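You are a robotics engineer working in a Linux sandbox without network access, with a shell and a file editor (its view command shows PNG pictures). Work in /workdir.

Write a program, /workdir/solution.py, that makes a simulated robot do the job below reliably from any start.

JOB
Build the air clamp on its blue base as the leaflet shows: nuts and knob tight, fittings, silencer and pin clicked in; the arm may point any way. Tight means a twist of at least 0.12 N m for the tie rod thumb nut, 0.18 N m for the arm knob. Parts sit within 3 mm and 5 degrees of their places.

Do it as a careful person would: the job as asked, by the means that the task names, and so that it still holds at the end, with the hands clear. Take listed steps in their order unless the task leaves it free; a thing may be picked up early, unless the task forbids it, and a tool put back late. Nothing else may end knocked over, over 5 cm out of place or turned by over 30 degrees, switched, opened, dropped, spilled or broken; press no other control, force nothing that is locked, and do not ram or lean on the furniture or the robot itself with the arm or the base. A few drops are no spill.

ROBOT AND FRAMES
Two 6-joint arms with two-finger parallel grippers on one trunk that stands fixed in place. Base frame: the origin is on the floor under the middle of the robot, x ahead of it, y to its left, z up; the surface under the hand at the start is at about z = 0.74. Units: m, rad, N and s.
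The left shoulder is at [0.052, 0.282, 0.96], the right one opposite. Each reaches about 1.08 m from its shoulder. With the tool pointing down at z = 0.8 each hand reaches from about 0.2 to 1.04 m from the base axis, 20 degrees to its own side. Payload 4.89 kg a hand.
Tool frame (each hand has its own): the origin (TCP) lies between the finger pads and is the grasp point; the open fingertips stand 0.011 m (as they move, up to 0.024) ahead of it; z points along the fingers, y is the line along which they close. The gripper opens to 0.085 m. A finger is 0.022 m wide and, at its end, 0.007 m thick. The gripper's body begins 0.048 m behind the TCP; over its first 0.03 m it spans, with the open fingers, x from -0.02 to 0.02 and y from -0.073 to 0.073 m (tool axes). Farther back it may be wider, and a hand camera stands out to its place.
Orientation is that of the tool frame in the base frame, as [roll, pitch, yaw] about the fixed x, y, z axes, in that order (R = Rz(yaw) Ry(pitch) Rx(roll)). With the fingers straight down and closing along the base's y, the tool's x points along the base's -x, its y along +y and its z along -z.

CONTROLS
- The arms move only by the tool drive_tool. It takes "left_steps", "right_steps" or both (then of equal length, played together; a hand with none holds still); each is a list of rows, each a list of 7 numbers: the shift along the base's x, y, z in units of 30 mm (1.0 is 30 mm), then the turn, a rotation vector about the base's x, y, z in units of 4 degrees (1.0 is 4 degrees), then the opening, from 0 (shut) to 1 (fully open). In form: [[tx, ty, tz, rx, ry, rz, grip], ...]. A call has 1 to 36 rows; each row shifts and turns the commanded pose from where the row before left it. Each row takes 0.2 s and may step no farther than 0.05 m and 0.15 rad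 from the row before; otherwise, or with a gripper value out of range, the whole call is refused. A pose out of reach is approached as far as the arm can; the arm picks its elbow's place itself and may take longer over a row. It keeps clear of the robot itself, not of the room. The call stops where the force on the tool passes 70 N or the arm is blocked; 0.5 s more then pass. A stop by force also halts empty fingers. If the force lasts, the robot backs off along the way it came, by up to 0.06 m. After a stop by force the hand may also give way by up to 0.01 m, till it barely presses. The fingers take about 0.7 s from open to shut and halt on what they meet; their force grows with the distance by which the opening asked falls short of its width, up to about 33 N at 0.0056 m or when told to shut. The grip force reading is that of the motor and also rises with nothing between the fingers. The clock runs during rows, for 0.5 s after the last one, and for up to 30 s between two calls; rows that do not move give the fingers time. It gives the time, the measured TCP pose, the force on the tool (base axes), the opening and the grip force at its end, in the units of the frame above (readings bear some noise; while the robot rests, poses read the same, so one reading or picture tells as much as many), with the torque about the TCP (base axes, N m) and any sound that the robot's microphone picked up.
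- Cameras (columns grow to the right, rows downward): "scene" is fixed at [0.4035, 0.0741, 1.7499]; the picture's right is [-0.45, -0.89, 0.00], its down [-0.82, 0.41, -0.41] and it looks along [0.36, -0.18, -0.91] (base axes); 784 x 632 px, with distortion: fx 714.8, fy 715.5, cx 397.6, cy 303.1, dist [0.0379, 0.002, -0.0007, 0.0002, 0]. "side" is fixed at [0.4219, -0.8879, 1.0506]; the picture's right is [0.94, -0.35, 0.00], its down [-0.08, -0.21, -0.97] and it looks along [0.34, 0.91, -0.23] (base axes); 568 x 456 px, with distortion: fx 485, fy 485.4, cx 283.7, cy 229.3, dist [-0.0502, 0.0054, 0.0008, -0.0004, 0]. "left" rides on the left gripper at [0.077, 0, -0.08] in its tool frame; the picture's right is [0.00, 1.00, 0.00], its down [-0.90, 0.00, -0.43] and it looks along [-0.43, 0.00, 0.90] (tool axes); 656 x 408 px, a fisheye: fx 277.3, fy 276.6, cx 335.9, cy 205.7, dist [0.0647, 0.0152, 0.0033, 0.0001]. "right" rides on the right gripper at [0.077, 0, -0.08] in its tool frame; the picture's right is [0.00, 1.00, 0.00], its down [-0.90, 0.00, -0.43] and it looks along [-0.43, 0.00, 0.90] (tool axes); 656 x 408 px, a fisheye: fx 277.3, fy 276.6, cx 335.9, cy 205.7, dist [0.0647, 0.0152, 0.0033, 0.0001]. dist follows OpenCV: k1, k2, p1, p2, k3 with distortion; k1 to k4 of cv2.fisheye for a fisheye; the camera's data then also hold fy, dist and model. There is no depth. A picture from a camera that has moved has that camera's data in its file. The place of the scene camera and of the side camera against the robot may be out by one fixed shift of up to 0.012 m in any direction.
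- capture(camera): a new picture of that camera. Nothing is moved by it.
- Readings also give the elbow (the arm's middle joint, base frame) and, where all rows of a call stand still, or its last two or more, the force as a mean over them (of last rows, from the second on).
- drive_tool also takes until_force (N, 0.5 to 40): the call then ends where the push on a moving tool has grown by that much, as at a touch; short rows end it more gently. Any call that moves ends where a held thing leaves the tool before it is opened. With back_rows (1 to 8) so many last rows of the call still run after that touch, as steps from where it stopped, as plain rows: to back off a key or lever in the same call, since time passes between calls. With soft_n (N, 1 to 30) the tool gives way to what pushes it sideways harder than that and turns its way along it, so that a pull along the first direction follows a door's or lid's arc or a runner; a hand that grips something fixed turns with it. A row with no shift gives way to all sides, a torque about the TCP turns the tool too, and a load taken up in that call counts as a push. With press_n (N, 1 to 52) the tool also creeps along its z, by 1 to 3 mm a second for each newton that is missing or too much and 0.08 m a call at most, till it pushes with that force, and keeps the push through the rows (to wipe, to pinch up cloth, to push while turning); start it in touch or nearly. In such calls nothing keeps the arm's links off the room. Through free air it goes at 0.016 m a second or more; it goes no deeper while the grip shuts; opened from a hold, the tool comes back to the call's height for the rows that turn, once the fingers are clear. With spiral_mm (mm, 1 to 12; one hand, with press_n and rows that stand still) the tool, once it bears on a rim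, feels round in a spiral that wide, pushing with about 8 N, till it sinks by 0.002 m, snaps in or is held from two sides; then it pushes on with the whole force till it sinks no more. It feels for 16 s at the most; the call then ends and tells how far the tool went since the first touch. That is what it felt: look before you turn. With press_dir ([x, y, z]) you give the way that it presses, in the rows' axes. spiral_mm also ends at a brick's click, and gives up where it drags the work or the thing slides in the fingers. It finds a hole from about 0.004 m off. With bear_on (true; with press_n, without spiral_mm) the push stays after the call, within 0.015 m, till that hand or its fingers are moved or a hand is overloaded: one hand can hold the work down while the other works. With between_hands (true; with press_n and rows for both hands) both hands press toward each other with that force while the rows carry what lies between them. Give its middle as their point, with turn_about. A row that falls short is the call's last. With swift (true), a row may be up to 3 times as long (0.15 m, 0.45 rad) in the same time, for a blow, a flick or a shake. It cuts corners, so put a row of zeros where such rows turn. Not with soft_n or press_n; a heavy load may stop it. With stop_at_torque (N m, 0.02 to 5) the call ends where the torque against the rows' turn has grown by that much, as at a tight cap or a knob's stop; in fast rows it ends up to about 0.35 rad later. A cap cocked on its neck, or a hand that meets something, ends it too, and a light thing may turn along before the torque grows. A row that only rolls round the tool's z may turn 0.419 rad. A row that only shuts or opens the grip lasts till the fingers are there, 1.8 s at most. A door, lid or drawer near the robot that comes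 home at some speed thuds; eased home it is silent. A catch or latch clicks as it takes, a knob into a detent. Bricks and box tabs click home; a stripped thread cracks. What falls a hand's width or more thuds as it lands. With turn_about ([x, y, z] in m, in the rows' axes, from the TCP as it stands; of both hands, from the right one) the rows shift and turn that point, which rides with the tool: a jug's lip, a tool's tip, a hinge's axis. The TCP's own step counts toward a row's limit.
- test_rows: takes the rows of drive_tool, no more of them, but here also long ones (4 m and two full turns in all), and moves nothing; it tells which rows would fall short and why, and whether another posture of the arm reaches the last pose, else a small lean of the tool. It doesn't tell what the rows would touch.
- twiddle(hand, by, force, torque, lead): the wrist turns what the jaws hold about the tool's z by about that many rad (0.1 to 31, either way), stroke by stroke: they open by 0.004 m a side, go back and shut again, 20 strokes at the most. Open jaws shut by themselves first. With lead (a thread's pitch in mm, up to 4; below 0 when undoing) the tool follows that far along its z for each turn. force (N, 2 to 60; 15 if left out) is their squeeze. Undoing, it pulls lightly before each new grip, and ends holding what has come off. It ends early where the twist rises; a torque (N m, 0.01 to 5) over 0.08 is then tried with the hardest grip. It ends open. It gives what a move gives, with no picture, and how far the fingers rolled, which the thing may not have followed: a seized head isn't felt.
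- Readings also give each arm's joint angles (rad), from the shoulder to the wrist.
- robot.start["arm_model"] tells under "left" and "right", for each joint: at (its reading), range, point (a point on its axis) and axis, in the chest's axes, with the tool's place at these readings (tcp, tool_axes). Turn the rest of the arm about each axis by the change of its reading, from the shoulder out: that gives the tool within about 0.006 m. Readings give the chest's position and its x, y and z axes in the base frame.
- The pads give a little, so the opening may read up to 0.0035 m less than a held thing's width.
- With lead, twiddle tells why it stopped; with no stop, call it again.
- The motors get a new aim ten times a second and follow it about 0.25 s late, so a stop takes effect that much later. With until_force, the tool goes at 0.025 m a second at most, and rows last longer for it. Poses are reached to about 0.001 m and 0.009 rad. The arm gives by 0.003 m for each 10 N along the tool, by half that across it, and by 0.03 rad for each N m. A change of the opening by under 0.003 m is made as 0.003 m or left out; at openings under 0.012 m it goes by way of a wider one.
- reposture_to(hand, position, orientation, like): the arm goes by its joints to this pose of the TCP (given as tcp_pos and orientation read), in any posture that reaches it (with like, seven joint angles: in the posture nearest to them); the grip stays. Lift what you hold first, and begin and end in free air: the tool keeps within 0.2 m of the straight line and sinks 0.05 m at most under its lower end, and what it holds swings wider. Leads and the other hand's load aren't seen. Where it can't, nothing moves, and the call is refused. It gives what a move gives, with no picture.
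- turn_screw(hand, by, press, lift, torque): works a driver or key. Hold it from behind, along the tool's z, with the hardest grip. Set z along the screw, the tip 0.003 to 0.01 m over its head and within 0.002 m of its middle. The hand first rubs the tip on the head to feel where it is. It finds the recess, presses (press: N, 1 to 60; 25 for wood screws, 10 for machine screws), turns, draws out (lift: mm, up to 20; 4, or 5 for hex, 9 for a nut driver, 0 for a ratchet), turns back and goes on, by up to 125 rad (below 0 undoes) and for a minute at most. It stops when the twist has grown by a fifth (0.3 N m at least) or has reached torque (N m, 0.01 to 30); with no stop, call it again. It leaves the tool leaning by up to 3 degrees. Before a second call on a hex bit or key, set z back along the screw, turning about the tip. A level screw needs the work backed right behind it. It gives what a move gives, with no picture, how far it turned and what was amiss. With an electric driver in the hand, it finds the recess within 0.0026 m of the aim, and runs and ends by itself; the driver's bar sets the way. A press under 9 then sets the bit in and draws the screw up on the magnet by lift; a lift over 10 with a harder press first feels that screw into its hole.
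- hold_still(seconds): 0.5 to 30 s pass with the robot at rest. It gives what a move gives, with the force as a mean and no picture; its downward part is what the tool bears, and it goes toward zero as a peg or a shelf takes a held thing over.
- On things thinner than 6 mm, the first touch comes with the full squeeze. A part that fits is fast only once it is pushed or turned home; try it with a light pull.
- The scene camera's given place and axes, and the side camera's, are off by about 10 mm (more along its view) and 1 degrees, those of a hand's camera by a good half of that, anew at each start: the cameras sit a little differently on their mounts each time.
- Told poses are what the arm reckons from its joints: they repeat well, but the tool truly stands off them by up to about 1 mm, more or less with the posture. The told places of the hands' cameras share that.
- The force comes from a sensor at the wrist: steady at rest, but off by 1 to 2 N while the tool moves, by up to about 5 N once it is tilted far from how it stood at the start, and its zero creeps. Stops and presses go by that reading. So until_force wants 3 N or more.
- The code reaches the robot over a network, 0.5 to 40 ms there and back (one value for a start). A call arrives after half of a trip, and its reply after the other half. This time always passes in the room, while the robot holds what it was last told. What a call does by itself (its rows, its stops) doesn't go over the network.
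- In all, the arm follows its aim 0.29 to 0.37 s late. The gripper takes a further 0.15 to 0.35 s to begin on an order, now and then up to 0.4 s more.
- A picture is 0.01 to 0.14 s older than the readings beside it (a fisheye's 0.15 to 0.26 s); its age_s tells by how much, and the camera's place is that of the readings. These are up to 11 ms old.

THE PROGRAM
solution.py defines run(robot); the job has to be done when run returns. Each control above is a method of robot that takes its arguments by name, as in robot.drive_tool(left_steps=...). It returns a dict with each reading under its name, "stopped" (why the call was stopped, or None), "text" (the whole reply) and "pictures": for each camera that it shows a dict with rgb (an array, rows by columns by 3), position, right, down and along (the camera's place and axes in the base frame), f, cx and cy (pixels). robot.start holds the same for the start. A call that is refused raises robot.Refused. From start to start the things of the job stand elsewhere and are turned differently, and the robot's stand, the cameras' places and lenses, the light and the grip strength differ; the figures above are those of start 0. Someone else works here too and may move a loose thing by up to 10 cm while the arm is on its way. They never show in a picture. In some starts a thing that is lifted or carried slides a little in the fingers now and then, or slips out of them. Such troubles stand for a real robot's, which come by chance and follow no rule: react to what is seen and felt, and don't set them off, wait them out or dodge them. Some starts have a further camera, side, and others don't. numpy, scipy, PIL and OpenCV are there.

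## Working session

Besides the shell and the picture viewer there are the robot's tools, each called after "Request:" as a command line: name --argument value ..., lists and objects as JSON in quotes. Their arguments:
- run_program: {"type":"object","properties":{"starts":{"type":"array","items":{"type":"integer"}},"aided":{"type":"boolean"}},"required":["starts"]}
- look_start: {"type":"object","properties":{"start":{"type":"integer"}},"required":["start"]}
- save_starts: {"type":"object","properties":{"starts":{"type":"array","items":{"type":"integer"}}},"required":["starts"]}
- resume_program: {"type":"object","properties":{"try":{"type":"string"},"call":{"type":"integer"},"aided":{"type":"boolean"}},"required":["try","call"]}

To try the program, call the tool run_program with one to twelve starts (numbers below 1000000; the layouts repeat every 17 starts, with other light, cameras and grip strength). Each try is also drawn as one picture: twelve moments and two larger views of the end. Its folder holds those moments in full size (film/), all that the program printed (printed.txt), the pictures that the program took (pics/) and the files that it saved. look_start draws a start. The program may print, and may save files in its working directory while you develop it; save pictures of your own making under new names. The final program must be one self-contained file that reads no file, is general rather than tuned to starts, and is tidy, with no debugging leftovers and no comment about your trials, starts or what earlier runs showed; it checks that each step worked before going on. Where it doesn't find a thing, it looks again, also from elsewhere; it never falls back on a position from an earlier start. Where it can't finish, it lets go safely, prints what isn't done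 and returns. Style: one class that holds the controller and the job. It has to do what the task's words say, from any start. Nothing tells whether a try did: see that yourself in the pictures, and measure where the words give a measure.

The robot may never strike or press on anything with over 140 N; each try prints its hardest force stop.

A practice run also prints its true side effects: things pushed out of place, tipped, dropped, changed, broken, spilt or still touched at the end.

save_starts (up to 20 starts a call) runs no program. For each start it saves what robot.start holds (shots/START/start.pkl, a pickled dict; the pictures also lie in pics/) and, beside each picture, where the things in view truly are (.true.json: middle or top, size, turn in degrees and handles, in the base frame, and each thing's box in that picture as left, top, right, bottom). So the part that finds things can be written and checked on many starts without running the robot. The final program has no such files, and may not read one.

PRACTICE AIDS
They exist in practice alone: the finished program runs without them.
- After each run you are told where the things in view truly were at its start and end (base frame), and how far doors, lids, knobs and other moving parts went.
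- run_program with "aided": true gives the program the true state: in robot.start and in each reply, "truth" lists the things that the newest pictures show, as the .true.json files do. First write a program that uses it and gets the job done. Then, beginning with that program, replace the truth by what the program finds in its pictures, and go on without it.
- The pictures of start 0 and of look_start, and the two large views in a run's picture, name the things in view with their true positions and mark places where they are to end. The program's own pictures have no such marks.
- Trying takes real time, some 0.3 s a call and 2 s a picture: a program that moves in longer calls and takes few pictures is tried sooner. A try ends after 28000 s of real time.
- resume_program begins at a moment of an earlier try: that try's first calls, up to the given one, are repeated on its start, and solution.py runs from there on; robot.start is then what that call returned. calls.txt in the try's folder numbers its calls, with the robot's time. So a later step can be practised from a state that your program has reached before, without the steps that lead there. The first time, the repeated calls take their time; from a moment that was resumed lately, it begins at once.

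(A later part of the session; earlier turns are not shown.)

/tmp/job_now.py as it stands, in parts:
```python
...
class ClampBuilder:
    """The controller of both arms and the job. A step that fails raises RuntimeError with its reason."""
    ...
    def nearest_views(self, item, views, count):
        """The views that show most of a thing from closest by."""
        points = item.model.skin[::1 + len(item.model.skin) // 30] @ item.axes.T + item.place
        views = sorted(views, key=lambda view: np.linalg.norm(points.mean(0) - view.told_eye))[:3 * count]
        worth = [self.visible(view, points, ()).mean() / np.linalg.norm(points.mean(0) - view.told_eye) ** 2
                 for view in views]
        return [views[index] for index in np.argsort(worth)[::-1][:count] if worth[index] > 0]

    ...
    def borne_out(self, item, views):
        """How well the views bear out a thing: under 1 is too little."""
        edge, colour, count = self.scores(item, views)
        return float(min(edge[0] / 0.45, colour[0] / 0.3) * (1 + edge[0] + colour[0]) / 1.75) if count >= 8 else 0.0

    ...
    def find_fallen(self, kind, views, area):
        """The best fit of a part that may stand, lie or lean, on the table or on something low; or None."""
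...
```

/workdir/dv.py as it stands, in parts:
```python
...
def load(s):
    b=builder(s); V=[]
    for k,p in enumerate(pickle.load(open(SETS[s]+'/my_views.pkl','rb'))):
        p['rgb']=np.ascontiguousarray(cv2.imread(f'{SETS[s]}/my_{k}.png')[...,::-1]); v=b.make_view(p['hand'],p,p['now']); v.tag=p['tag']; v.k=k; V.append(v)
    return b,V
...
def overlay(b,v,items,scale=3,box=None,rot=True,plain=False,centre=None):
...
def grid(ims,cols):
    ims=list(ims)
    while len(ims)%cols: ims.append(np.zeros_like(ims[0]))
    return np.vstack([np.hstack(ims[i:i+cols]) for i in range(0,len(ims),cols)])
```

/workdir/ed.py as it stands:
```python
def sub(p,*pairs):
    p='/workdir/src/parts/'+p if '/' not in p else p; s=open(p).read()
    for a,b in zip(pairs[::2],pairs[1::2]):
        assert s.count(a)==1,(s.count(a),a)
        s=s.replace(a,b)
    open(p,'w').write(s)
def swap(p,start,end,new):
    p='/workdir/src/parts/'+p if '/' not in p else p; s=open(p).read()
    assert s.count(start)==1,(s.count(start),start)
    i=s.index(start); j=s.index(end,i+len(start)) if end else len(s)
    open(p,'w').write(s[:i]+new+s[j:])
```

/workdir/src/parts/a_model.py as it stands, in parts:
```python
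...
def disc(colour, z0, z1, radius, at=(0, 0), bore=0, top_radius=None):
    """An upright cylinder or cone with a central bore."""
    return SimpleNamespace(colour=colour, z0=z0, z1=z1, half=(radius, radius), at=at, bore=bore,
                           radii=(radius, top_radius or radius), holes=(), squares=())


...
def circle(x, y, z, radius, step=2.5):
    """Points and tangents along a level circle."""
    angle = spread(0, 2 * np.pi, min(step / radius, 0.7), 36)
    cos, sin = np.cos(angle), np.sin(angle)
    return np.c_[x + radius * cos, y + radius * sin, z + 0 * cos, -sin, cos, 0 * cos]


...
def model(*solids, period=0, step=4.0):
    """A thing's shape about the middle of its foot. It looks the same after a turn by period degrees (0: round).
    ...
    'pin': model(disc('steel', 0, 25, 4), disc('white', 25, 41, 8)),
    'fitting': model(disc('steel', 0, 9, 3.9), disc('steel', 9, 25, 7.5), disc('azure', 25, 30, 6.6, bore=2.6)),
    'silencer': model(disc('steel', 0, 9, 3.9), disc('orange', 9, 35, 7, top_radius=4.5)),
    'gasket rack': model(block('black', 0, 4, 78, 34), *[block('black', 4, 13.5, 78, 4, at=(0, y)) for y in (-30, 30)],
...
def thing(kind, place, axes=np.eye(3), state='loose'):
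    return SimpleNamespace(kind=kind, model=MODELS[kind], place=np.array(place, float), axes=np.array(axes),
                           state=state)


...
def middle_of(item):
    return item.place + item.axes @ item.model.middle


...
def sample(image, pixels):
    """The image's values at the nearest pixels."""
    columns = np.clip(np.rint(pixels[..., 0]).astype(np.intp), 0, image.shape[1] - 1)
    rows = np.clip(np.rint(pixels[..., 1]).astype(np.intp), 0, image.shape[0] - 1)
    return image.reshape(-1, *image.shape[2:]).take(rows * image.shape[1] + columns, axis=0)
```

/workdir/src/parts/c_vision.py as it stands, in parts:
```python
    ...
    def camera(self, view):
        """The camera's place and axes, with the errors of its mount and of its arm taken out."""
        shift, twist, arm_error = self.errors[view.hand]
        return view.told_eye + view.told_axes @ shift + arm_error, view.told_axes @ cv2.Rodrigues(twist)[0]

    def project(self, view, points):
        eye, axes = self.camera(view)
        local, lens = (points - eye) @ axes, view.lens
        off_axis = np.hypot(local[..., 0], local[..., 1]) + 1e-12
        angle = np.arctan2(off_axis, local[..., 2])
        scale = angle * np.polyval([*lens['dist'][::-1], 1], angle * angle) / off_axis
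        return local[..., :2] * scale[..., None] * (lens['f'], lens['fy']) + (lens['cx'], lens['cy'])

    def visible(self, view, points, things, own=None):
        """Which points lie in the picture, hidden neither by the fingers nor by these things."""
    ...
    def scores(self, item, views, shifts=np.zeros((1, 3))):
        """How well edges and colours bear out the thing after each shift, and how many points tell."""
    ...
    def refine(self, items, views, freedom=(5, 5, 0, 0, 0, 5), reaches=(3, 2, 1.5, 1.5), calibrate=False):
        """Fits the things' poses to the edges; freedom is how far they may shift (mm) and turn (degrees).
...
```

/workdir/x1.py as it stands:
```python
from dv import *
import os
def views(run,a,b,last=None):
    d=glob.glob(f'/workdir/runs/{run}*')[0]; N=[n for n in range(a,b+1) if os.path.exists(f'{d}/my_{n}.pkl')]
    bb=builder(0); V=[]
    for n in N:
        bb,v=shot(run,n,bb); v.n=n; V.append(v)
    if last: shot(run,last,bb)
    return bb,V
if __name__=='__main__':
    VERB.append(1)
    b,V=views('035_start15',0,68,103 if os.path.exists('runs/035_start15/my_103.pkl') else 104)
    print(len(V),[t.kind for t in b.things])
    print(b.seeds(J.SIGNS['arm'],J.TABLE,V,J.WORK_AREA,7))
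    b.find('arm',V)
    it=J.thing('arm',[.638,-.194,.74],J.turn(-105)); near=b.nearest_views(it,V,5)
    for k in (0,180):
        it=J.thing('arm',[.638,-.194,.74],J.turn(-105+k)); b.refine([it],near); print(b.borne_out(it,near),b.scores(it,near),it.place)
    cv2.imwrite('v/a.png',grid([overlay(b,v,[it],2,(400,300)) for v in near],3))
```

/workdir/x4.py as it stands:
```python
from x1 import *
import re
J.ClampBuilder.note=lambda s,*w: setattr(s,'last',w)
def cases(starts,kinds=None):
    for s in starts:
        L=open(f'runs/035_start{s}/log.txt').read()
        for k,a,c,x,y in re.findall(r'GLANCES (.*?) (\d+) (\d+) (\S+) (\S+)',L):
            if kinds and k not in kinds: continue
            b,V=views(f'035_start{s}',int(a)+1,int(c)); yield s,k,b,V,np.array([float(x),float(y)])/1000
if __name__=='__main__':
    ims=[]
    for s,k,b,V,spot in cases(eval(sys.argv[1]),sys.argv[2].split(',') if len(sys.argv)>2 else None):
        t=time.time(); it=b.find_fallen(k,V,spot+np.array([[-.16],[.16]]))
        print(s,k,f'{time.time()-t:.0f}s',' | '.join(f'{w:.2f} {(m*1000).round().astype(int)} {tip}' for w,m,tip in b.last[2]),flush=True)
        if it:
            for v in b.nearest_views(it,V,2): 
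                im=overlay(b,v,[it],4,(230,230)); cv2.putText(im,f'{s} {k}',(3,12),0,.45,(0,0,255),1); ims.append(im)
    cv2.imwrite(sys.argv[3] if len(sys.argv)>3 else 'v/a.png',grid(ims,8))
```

```bash
cd /workdir; grep -h "GLANCES\|LOST\|DROP" runs/035_start{9,11,12,13,15,16}/log.txt | cut -c1-200 | head -100; cat src/exp2.py | head -80
```

```text
[79 187s r220] DROP fitting False [ 0.725 -0.21   0.885]
[80 187s r221] LOST fitting [ 0.725 -0.21   0.885] []
[86 200s r231] GLANCES fitting 80 86 725.03 -210.03
[96 218s r243] DROP silencer False [ 0.725 -0.29   0.886]
[97 218s r244] LOST silencer [ 0.725 -0.29   0.886] []
[103 230s r252] GLANCES silencer 97 103 724.91 -290.39
[113 247s r264] DROP pin False [ 0.835 -0.096  0.865]
[114 247s r265] LOST pin [ 0.835 -0.096  0.865] []
[120 259s r274] GLANCES pin 114 120 834.70 -95.72
[131 284s r293] DROP nut False [0.824 0.214 0.864]
[132 284s r294] LOST nut [0.824 0.214 0.864] [([0.823, 0.214, 0.751], -105.0, 0), ([1.054, -0.184, 0.751], -3.0, 0), ([0.824, -0.159, 0.751], 105.0, 0), ([1.05, -0.227, 0.751], 68.0, 0)]
[138 295s r304] GLANCES nut 132 138 823.54 213.68
[149 319s r321] DROP bush False [ 0.869 -0.264  0.865]
[150 319s r322] LOST bush [ 0.869 -0.264  0.865] [([0.868, -0.26, 0.752], 124.0, 0)]
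[156 331s r331] GLANCES bush 150 156 869.08 -263.58
[166 349s r342] DROP knob False [0.702 0.011 0.865]
[167 349s r343] LOST knob [0.702 0.011 0.865] [([0.683, 0.087, 0.749], 160.0, 0)]
[174 370s r356] GLANCES knob 167 174 701.71 11.21
[184 388s r369] DROP piston rod False [0.645 0.058 0.864]
[185 388s r370] LOST piston rod [0.645 0.058 0.864] [([0.644, 0.058, 0.8], -63.0, 0)]
[191 401s r377] GLANCES piston rod 185 191 644.57 57.89
[202 425s r391] DROP fitting False [ 0.724 -0.25   0.886]
[203 425s r392] LOST fitting [ 0.724 -0.25   0.886] []
[209 438s r403] GLANCES fitting 203 209 724.13 -250.23
[219 455s r417] DROP nut False [ 0.825 -0.158  0.865]
[220 455s r418] LOST nut [ 0.825 -0.158  0.865] [([0.823, 0.214, 0.751], -105.0, 0), ([1.054, -0.184, 0.751], -3.0, 0), ([0.825, -0.159, 0.751], 106.0, 0), ([1.05, -0.227, 0.751], 68.0, 0)]
[226 468s r428] GLANCES nut 220 226 825.30 -158.21
[111 243s r263] DROP fitting False [ 0.723 -0.31   0.885]
[112 243s r264] LOST fitting [ 0.723 -0.31   0.885] []
[118 255s r274] GLANCES fitting 112 118 723.33 -309.59
[128 272s r288] DROP silencer False [ 0.724 -0.389  0.887]
[129 272s r289] LOST silencer [ 0.724 -0.389  0.887] []
[135 284s r299] GLANCES silencer 129 135 724.30 -389.36
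[145 300s r312] DROP pin False [ 0.764 -0.229  0.866]
[146 300s r313] LOST pin [ 0.764 -0.229  0.866] []
[152 312s r322] GLANCES pin 146 152 764.43 -229.41
[162 330s r335] DROP nut False [ 0.899 -0.321  0.865]
[163 330s r336] LOST nut [ 0.899 -0.321  0.865] [([0.899, -0.321, 0.751], -46.0, 0), ([0.627, -0.379, 0.751], 51.0, 0), ([0.803, -0.479, 0.751], -46.0, 0), ([0.677, -0.297, 0.751], 42.0, 0)]
[169 342s r343] GLANCES nut 163 169 898.66 -320.66
[179 357s r353] DROP bush False [ 0.952 -0.233  0.865]
[180 357s r354] LOST bush [ 0.952 -0.233  0.865] [([0.953, -0.234, 0.752], 46.0, 0)]
[186 369s r364] GLANCES bush 180 186 952.31 -233.38
[196 386s r375] DROP knob False [ 0.848 -0.207  0.864]
[197 386s r376] LOST knob [ 0.848 -0.207  0.864] [([0.831, -0.199, 0.754], 63.0, 90)]
[203 398s r384] GLANCES knob 197 203 847.56 -206.72
[214 422s r401] DROP piston rod False [0.975 0.099 0.864]
[215 422s r402] LOST piston rod [0.975 0.099 0.864] [([0.973, 0.099, 0.8], -29.0, 0)]
[221 434s r412] GLANCES piston rod 215 221 975.05 99.17
[232 457s r429] DROP fitting False [ 0.724 -0.351  0.886]
[233 457s r430] LOST fitting [ 0.724 -0.351  0.886] []
[239 469s r438] GLANCES fitting 233 239 724.19 -350.91
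[249 487s r454] DROP nut False [ 0.627 -0.379  0.865]
[250 487s r455] LOST nut [ 0.627 -0.379  0.865] [([0.899, -0.321, 0.751], -46.0, 0), ([0.627, -0.38, 0.751], 53.0, 0), ([0.803, -0.479, 0.751], -46.0, 0), ([0.677, -0.297, 0.751], 42.0, 0)]
[256 498s r463] GLANCES nut 250 256 627.38 -378.92
[267 519s r478] DROP arm False [0.729 0.218 0.865]
[268 519s r479] LOST arm [0.729 0.218 0.865] [([0.72, 0.218, 0.747], 86.0, 0)]
[274 533s r492] GLANCES arm 268 274 728.72 218.08
[79 182s r248] DROP fitting False [ 0.724 -0.36   0.886]
[80 182s r249] LOST fitting [ 0.724 -0.36   0.886] []
[86 194s r258] GLANCES fitting 80 86 723.82 -359.82
[96 211s r272] DROP silencer False [ 0.724 -0.439  0.886]
[97 211s r273] LOST silencer [ 0.724 -0.439  0.886] []
[103 223s r282] GLANCES silencer 97 103 724.23 -439.36
[113 239s r293] DROP pin False [ 0.667 -0.265  0.864]
[114 239s r294] LOST pin [ 0.667 -0.265  0.864] []
[120 251s r302] GLANCES pin 114 120 667.50 -264.91
[130 270s r321] DROP nut False [0.726 0.077 0.866]
[131 270s r322] LOST nut [0.726 0.077 0.866] [([0.73, -0.095, 0.751], -100.0, 0), ([0.725, 0.077, 0.751], -4.0, 0), ([0.89, -0.381, 0.751], -68.0, 0), ([0.952, -0.148, 0.751], -102.0, 0)]
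[138 292s r339] GLANCES nut 131 138 725.60 77.15
[148 309s r353] DROP bush False [ 0.631 -0.183  0.864]
[149 309s r354] LOST bush [ 0.631 -0.183  0.864] [([0.631, -0.184, 0.752], 63.0, 0)]
[156 330s r369] GLANCES bush 149 156 630.71 -183.37
[166 348s r380] DROP knob False [ 0.642 -0.34   0.865]
[167 348s r381] LOST knob [ 0.642 -0.34   0.865] [([0.641, -0.339, 0.749], 153.0, 0)]
[173 359s r388] GLANCES knob 167 173 641.67 -339.64
[183 376s r400] DROP piston rod False [0.665 0.05  0.866]
[184 376s r401] LOST piston rod [0.665 0.05  0.866] [([0.665, 0.05, 0.8], -81.0, 0)]
[191 398s r414] GLANCES piston rod 184 191 664.88 49.95
[208 430s r438] DROP nut False [ 0.729 -0.096  0.865]
[209 430s r439] LOST nut [ 0.729 -0.096  0.865] [([0.729, -0.097, 0.751], -85.0, 0), ([0.725, 0.077, 0.751], -4.0, 0), ([0.89, -0.381, 0.751], -68.0, 0), ([0.952, -0.148, 0.751], -102.0, 0)]
[215 442s r448] GLANCES nut 209 215 728.93 -96.34
[225 460s r462] DROP arm False [ 0.708 -0.211  0.865]
[226 460s r463] LOST arm [ 0.708 -0.211  0.865] [([0.707, -0.211, 0.747], -34.0, 0)]
[232 472s r474] GLANCES arm 226 232 707.72 -210.95
[79 189s r251] DROP fitting False [ 0.724 -0.251  0.886]
[80 189s r252] LOST fitting [ 0.724 -0.251  0.886] []
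[86 201s r262] GLANCES fitting 80 86 723.79 -250.83
[96 219s r274] DROP silencer False [ 0.725 -0.29   0.886]
[97 219s r275] LOST silencer [ 0.725 -0.29   0.886] []
[103 231s r284] GLANCES silencer 97 103 724.57 -290.01
[113 249s r296] DROP pin False [ 0.948 -0.247  0.864]
[114 249s r297] LOST pin [ 0.948 -0.247  0.864] []
[120 261s r306] GLANCES pin 114 120 948.03 -247.06
[130 280s r323] DROP nut False [ 0.669 -0.188  0.864]
[131 280s r325] LOST nut [ 0.669 -0.188  0.864] [([0.95, 0.131, 0.751], -173.0, 0), ([0.669, -0.188, 0.751], 26.0, 0), ([0.909, -0.066, 0.751], 161.0, 0), ([0.898, -0.183, 0.751], 115.0, 0)]
[137 293s r336] GLANCES nut 131 137 669.33 -188.30
[147 311s r350] DROP bush False [ 0.659 -0.278  0.865]
[148 311s r351] LOST bush [ 0.659 -0.278  0.865] [([0.659, -0.279, 0.752], -43.0, 0)]
[154 323s r362] GLANCES bush 148 154 659.19 -278.44
[164 343s r376] DROP knob False [ 0.863 -0.119  0.865]


class Exp(Dev):
    def chaos(s):
        s.survey()
        s.mark()
        rng = np.random.default_rng(int(s.robot.start['left_tcp_pos'][0] * 1e4))
        forced = rng.random() < 0.5
        for kind in ('fitting', 'silencer', 'pin', 'nut', 'bush', 'knob', 'piston rod', 'fitting', 'nut', 'arm'):
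            try:
                tilts = (-40, -34, -28, 0, 10, 22) if forced else TILTS
                plans = [(p, i) for i in s.of_kind(kind, 'loose') for t in (tilts[:3], tilts) if (p := s.plan(i, tilts=t))]
                if not plans:
                    continue
                plan, item = plans[0]
                s.take(item, plan)
                hand = plan.hand
                pose = drawn_in(hand, raised(s.pose(hand), 0.11))
                s.travel(hand, pose)
                if forced:
                    tipped = pose + (0, 0, 0, 0, rng.uniform(30, 95))
                    tipped[4] = min(tipped[4], 50)
                    s.drive(hand, [drawn_in(hand, p) for p in between(pose, tipped, 0.02, 7)])
                s.held = None
                s.set_fingers(hand, s.opening(hand) + 0.02)
                s.drive(hand, [], rest=10)
                s.note('DROP', kind, forced, item.place)
                s.lose(item)
                s.lost.pop()
                first = s.robot.n
                spot = np.r_[item.place[:2], TABLE]
                list(s.circle('left' if spot[1] > -0.02 else 'right', spot, GLANCES))
                s.note('GLANCES', kind, first, s.robot.n, *spot[:2] * 1000)
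            except RuntimeError as trouble:
                s.note('TROUBLE', trouble)
                s.lost = []
                s.free_hand()
        first = s.robot.n
        s.sweep('left'), s.sweep('right')
        s.note('SWEEP', first, s.robot.n)
        s.park('right')


NAMES.update({'silencer': 'air silencer'})


def run(robot):
    dev = Exp(robot)
    try:
        dev.chaos()
    except Exception:
        print(_tb.format_exc()[-900:])
```

```bash
cd /workdir; python - <<'E'
import json,glob
d=json.load(open(glob.glob('shots/0/pics/*scene*.true.json')[0]))
for t in d if isinstance(d,list) else d.get('things',d): print({k:v for k,v in t.items() if k not in('box',)})
E
```

```text
{'name': 'cylinder gasket', 'centre': [0.825, 0.246, 0.755], 'size': [0.092, 0.054, 0.003], 'yaw': -92.0, 'tilt': 0, 'foot_top_z': [0.754, 0.757]}
{'name': 'cylinder gasket', 'centre': [0.903, 0.245, 0.755], 'size': [0.092, 0.054, 0.003], 'yaw': -90.0, 'tilt': 0, 'foot_top_z': [0.754, 0.757]}
{'name': 'buffer ring', 'centre': [0.736, 0.09, 0.744], 'size': [0.028, 0.028, 0.008], 'yaw': -37.0, 'tilt': 0, 'foot_top_z': [0.74, 0.748]}
{'name': 'buffer ring', 'centre': [0.63, 0.153, 0.744], 'size': [0.028, 0.028, 0.008], 'yaw': 147.0, 'tilt': 0, 'foot_top_z': [0.74, 0.748]}
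{'name': 'cylinder barrel', 'centre': [0.958, 0.075, 0.765], 'size': [0.092, 0.054, 0.05], 'yaw': 2.0, 'tilt': 0, 'foot_top_z': [0.74, 0.79]}
{'name': 'piston rod', 'centre': [0.707, 0.226, 0.8], 'size': [0.039, 0.039, 0.12], 'yaw': -149.0, 'tilt': 0, 'foot_top_z': [0.74, 0.859]}
{'name': 'piston ring', 'centre': [0.706, 0.35, 0.744], 'size': [0.036, 0.036, 0.008], 'yaw': -165.0, 'tilt': 0, 'foot_top_z': [0.74, 0.748]}
{'name': 'cylinder head', 'centre': [0.853, 0.108, 0.749], 'size': [0.092, 0.054, 0.018], 'yaw': -98.0, 'tilt': 0, 'foot_top_z': [0.74, 0.758]}
{'name': 'rod bush', 'centre': [0.664, -0.24, 0.752], 'size': [0.028, 0.028, 0.024], 'yaw': 20.0, 'tilt': 0, 'foot_top_z': [0.74, 0.764]}
{'name': 'rod wiper', 'centre': [0.987, -0.031, 0.744], 'size': [0.024, 0.024, 0.008], 'yaw': -34.0, 'tilt': 0, 'foot_top_z': [0.74, 0.748]}
{'name': 'clamp arm', 'centre': [0.797, -0.212, 0.747], 'size': [0.086, 0.022, 0.014], 'yaw': -179.0, 'tilt': 0, 'foot_top_z': [0.74, 0.754]}
{'name': 'tie rod thumb nut', 'centre': [0.931, -0.275, 0.751], 'size': [0.016, 0.016, 0.022], 'yaw': 171.0, 'tilt': 0, 'foot_top_z': [0.74, 0.762]}
{'name': 'tie rod thumb nut', 'centre': [0.63, -0.3, 0.751], 'size': [0.016, 0.016, 0.022], 'yaw': 36.0, 'tilt': 0, 'foot_top_z': [0.74, 0.762]}
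{'name': 'tie rod thumb nut', 'centre': [0.886, -0.211, 0.751], 'size': [0.016, 0.016, 0.022], 'yaw': 114.0, 'tilt': 0, 'foot_top_z': [0.74, 0.762]}
{'name': 'tie rod thumb nut', 'centre': [0.663, -0.033, 0.751], 'size': [0.016, 0.016, 0.022], 'yaw': 170.0, 'tilt': 0, 'foot_top_z': [0.74, 0.762]}
{'name': 'arm knob', 'centre': [0.804, -0.464, 0.749], 'size': [0.028, 0.028, 0.018], 'yaw': 21.0, 'tilt': 0, 'foot_top_z': [0.74, 0.758]}
```

```bash
cd /workdir; cat > x5.py <<'E'
from x4 import *
import pickle
# save best-fit fallen poses regardless of threshold
res=[]
ims=[]
for s,k,b,V,spot in cases([9,11,12,13,15,16],['pin','silencer','fitting']):
    J.ClampBuilder.note=lambda s,*w: setattr(s,'last',w)
    src=b.find_fallen
    fits=[]
    orig=b.has_room
    def hr(item):
        r=orig(item)
        if r: fits.append(item)
        return r
    b.has_room=hr
    b.find_fallen(k,V,spot+np.array([[-.16],[.16]]))
    if not fits: print(s,k,'none'); continue
    it=max(fits,key=lambda i:b.borne_out(i,b.nearest_views(i,V,5)))
    print(s,k,b.scores(it,V),it.place,flush=True)
    res.append((s,k,V[0].n-1,V[-1].n,it.place,it.axes))
    for v in b.nearest_views(it,V,2):
        im=overlay(b,v,[it],5,(300,300),plain=True); cv2.putText(im,f'{s} {k}',(3,12),0,.45,(0,0,255),1); ims.append(im)
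pickle.dump(res,open('fallen.pkl','wb'))
cv2.imwrite('v/a.png',grid(ims,6)[:1500]); cv2.imwrite('v/b.png',grid(ims,6)[1500:])
E
time python x5.py
```

```text
9 fitting (array([0.471]), array([0.469]), 252) [ 0.797 -0.2    0.75 ]
9 silencer (array([0.461]), array([0.473]), 102) [ 0.788 -0.368  0.748]
9 pin (array([0.307]), array([0.256]), 83) [ 0.653 -0.066  0.76 ]
9 fitting (array([0.665]), array([0.592]), 218) [ 0.724 -0.251  0.762]
11 fitting (array([0.518]), array([0.559]), 215) [ 0.785 -0.293  0.747]
11 silencer (array([0.133]), array([0.799]), 127) [ 0.717 -0.504  0.748]
11 pin (array([0.463]), array([0.393]), 206) [ 0.769 -0.232  0.748]
11 fitting (array([0.551]), array([0.595]), 101) [ 0.731 -0.293  0.748]
12 fitting (array([0.454]), array([0.492]), 222) [ 0.821 -0.436  0.748]
12 silencer (array([0.254]), array([0.791]), 110) [ 0.721 -0.424  0.774]
12 pin (array([0.56]), array([0.193]), 208) [ 0.666 -0.323  0.781]
13 fitting (array([0.555]), array([0.576]), 224) [ 0.718 -0.248  0.777]
13 silencer (array([0.298]), array([0.605]), 74) [ 0.711 -0.351  0.741]
13 pin (array([0.636]), array([0.498]), 159) [ 0.95  -0.248  0.74 ]
15 fitting none
15 silencer (array([0.314]), array([0.156]), 78) [ 0.792 -0.125  0.786]
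15 pin (array([0.493]), array([0.327]), 109) [ 0.64  -0.165  0.746]
16 fitting (array([0.504]), array([0.527]), 217) [ 0.746 -0.284  0.748]
16 silencer (array([0.845]), array([0.619]), 69) [ 0.723 -0.44   0.762]
16 pin (array([0.494]), array([0.489]), 208) [ 0.837 -0.382  0.747]
16 fitting (array([0.445]), array([0.435]), 214) [ 0.747 -0.284  0.748]
real	0m56.954s
user	0m57.089s
sys	0m0.208s
```

View /workdir/v/a.png

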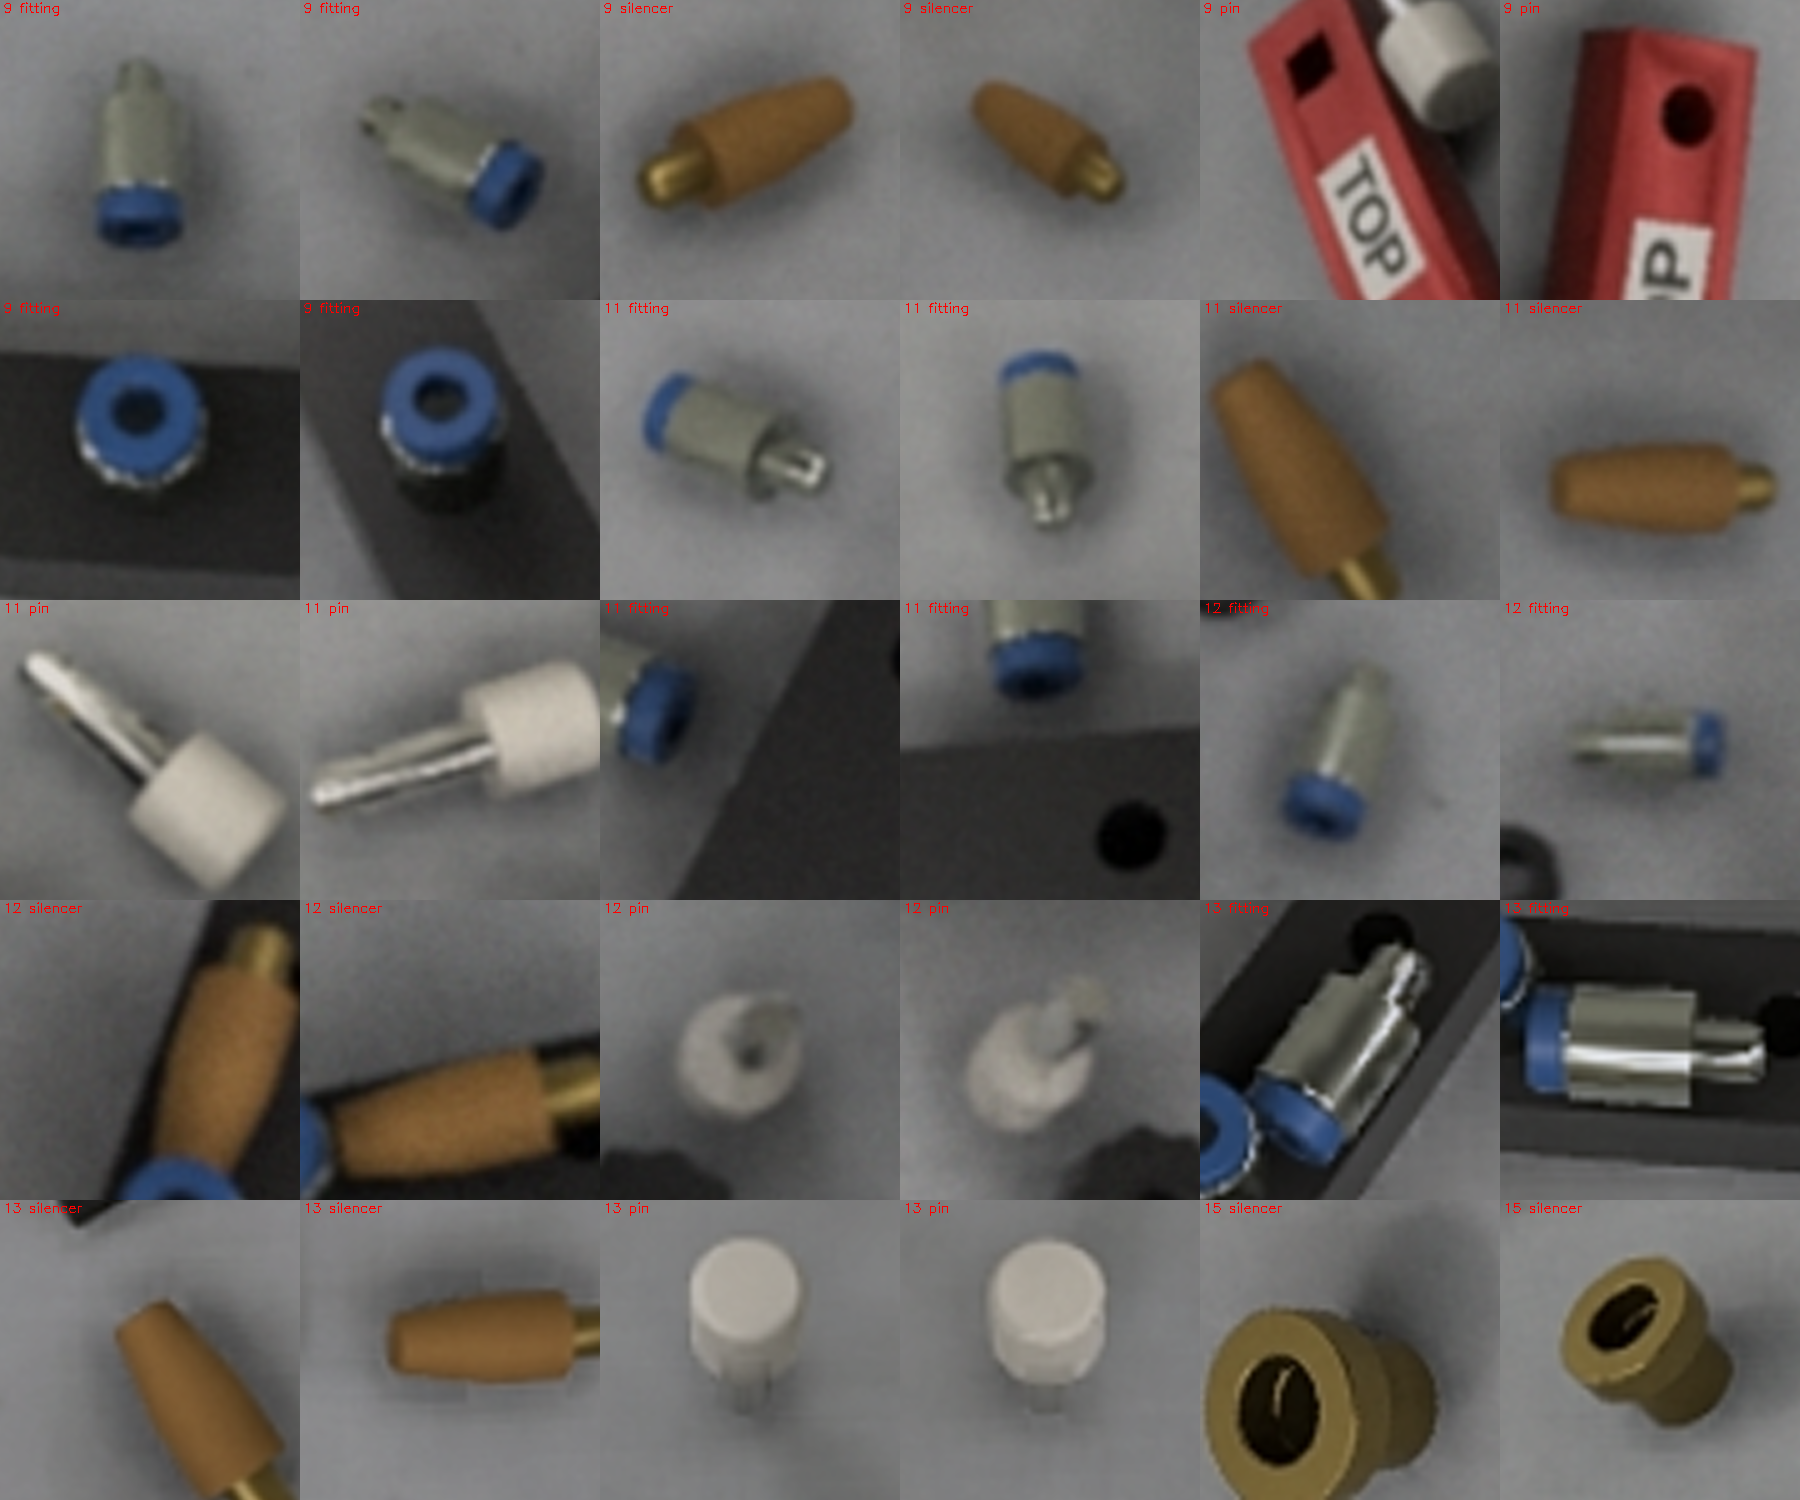

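```bash
cd /workdir; cat > x6.py <<'E'
from x4 import *
R=pickle.load(open('fallen.pkl','rb'))
ims=[]
for idx in (1,5,9,12,0,4,11,6,18):
    s,k,a,c,place,axes=R[idx]
    b,V=views(f'035_start{s}',a,c); it=J.thing(k,place,axes)
    # view most side-on
    def side(v):
        e=b.camera(v)[0]-J.middle_of(it); d=np.linalg.norm(e); return abs(e@axes[:,2])/d+d
    v=min(V,key=side); e=b.camera(v)[0]-J.middle_of(it); u=np.cross(e,axes[:,2]); u/=np.linalg.norm(u)
    S=10; zs=np.arange(-6*S,48*S)/S/1000; us=np.arange(-14*S,14*S)/S/1000
    P=place+zs[None,:,None]*axes[:,2]+us[:,None,None]*u
    im=cv2.remap(np.clip(v.lens['rgb']*128./v.grey,0,255).astype(np.uint8),b.project(v,P).astype(np.float32),None,cv2.INTER_CUBIC)[...,::-1].copy()
    for z in range(-5,48,5):
        for w in range(-10,11,5): cv2.circle(im,((z+6)*S,(w+14)*S),1,(255,255,0),-1)
        cv2.putText(im,str(z),((z+6)*S-5,12),0,.4,(0,0,255),1)
    cv2.putText(im,f'{s} {k} {np.degrees(np.arcsin(e@axes[:,2]/np.linalg.norm(e))):.0f}',(3,270),0,.45,(0,0,255),1); ims.append(im)
cv2.imwrite('v/a.png',grid(ims,3))
E
python x6.py
```

```text
(no output)
```

View /workdir/v/a.png

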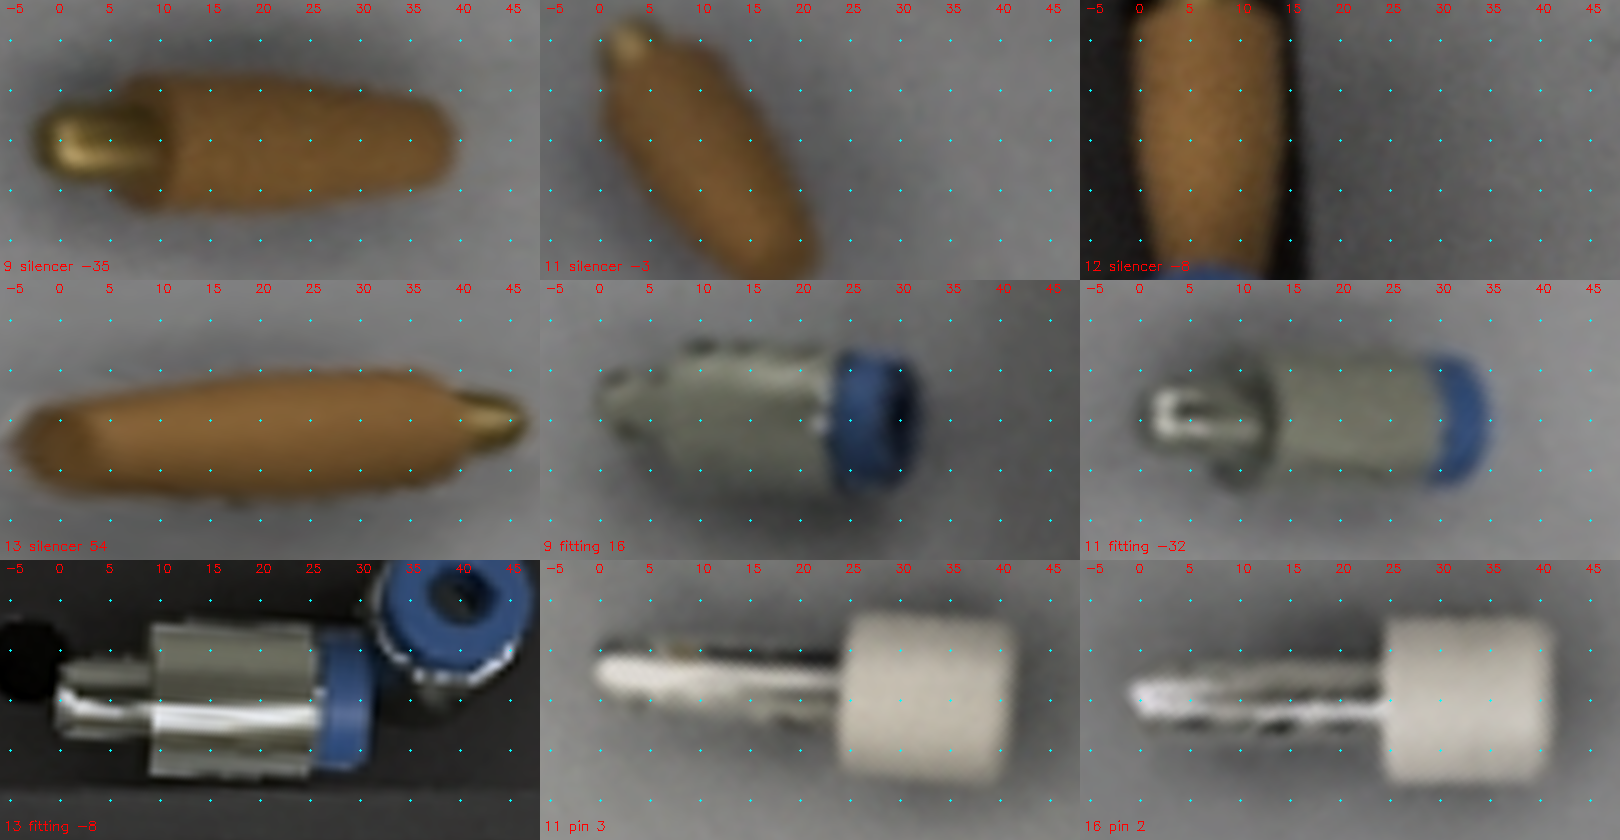

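```bash
cd /workdir; python - <<'E'
from ed import *
sub('a_model.py',"""    return SimpleNamespace(colour=colour, z0=z0, z1=z1, half=(radius, radius), at=at, bore=bore,
                           radii=(radius, top_radius or radius), holes=(), squares=())""",
"""    radii = radius, top_radius or radius
    return SimpleNamespace(colour=colour, z0=z0, z1=z1, half=(min(radii),) * 2, radii=radii, at=at, bore=bore,
                           holes=(), squares=())""",
"disc('steel', 9, 25, 7.5), disc('azure', 25, 30, 6.6, bore=2.6))","disc('steel', 9, 25.2, 7.5), disc('azure', 25.2, 30.5, 6.7, bore=2.6))",
"model(disc('steel', 0, 9, 3.9), disc('orange', 9, 35, 7, top_radius=4.5))","model(disc('steel', 0, 9, 3.9), disc('orange', 9, 21, 6.9), disc('orange', 21, 37, 6.9, top_radius=4.4))")
E
cat > x7.py <<'E'
from x4 import *
R=pickle.load(open('fallen.pkl','rb'))
for idx in (1,0,4,11,6,18,13,16,3):
    s,k,a,c,place,axes=R[idx]
    b,V=views(f'035_start{s}',a,c); it=J.thing(k,place,axes); b.refine([it],V,freedom=(5,5,2,5,5,5))
    T=[]
    for v in V:
        P=it.model.skin@it.axes.T+it.place; P=P[b.visible(v,P,b.things,it)]; T.append(J.sample(v.tones,b.project(v,P)))
    T=np.vstack(T).astype(float); print(s,k,len(T),np.percentile(T,[15,50,85],axis=0).T.round(2).tolist(),b.scores(it,V),it.place)
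E
python x7.py; python x4.py "[9,11,12,13,15,16]" silencer v/a.png
```

```text
9 silencer 102 [[0.12, 0.21, 0.29], [-0.54, -0.35, -0.15], [-0.69, -0.55, -0.42]] (array([0.535]), array([0.39]), 187) [ 0.787 -0.367  0.75 ]
9 fitting 47 [[-0.32, -0.18, -0.1], [0.15, 0.27, 0.37], [-1.09, -0.91, -0.56]] (array([0.429]), array([0.46]), 252) [ 0.798 -0.201  0.748]
11 fitting 19 [[-0.24, -0.15, -0.03], [0.02, 0.19, 0.29], [-0.5, -0.4, -0.25]] (array([0.521]), array([0.492]), 215) [ 0.785 -0.293  0.748]
13 fitting 29 [[-0.35, -0.24, -0.12], [0.16, 0.29, 0.38], [-1.05, -0.73, -0.41]] (array([0.551]), array([0.513]), 225) [ 0.718 -0.248  0.777]
11 pin 119 [[0.02, 0.03, 0.04], [-0.07, -0.06, -0.05], [-0.15, 0.06, 0.31]] (array([0.475]), array([0.392]), 206) [ 0.769 -0.232  0.749]
16 pin 124 [[0.02, 0.02, 0.03], [-0.06, -0.05, -0.04], [-0.14, 0.09, 0.34]] (array([0.5]), array([0.486]), 211) [ 0.837 -0.382  0.748]
13 pin 141 [[0.02, 0.03, 0.03], [-0.06, -0.05, -0.03], [-0.04, 0.11, 0.25]] (array([0.637]), array([0.5]), 159) [ 0.95  -0.247  0.74 ]
16 fitting 18 [[-0.28, -0.18, -0.06], [0.08, 0.24, 0.34], [-0.63, -0.44, -0.27]] (array([0.514]), array([0.546]), 217) [ 0.746 -0.285  0.749]
9 fitting 45 [[-0.41, -0.26, -0.18], [0.23, 0.35, 0.42], [-0.6, -0.52, -0.39]] (array([0.659]), array([0.582]), 201) [ 0.724 -0.251  0.761]
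9 silencer 4s 1.19 [ 808 -372  747] 90 | 1.08 [ 808 -372  748] 91 | 0.58 [ 798 -370  761] 0 | 0.52 [ 803 -371  753] 177
11 silencer 3s 0.94 [ 726 -495  749] 84 | 0.94 [ 726 -495  749] 84 | 0.91 [ 726 -495  749] 84 | 0.84 [ 727 -496  747] 90
12 silencer 2s 0.60 [ 727 -422  778] 85 | 0.57 [ 727 -421  782] 4
13 silencer 10s 0.89 [ 713 -361  748] 84 | 0.88 [ 713 -361  748] 84 | 0.70 [ 713 -362  747] 90 | 0.65 [ 711 -354  761] 0
15 silencer 4s 0.62 [ 598 -345  746] 87 | 0.62 [ 598 -345  747] 90 | 0.29 [ 794 -121  773] 92 | 0.27 [ 791 -126  780] 177
16 silencer 1s 1.69 [ 724 -440  783] 2 | 0.37 [ 727 -435  778] 94
```

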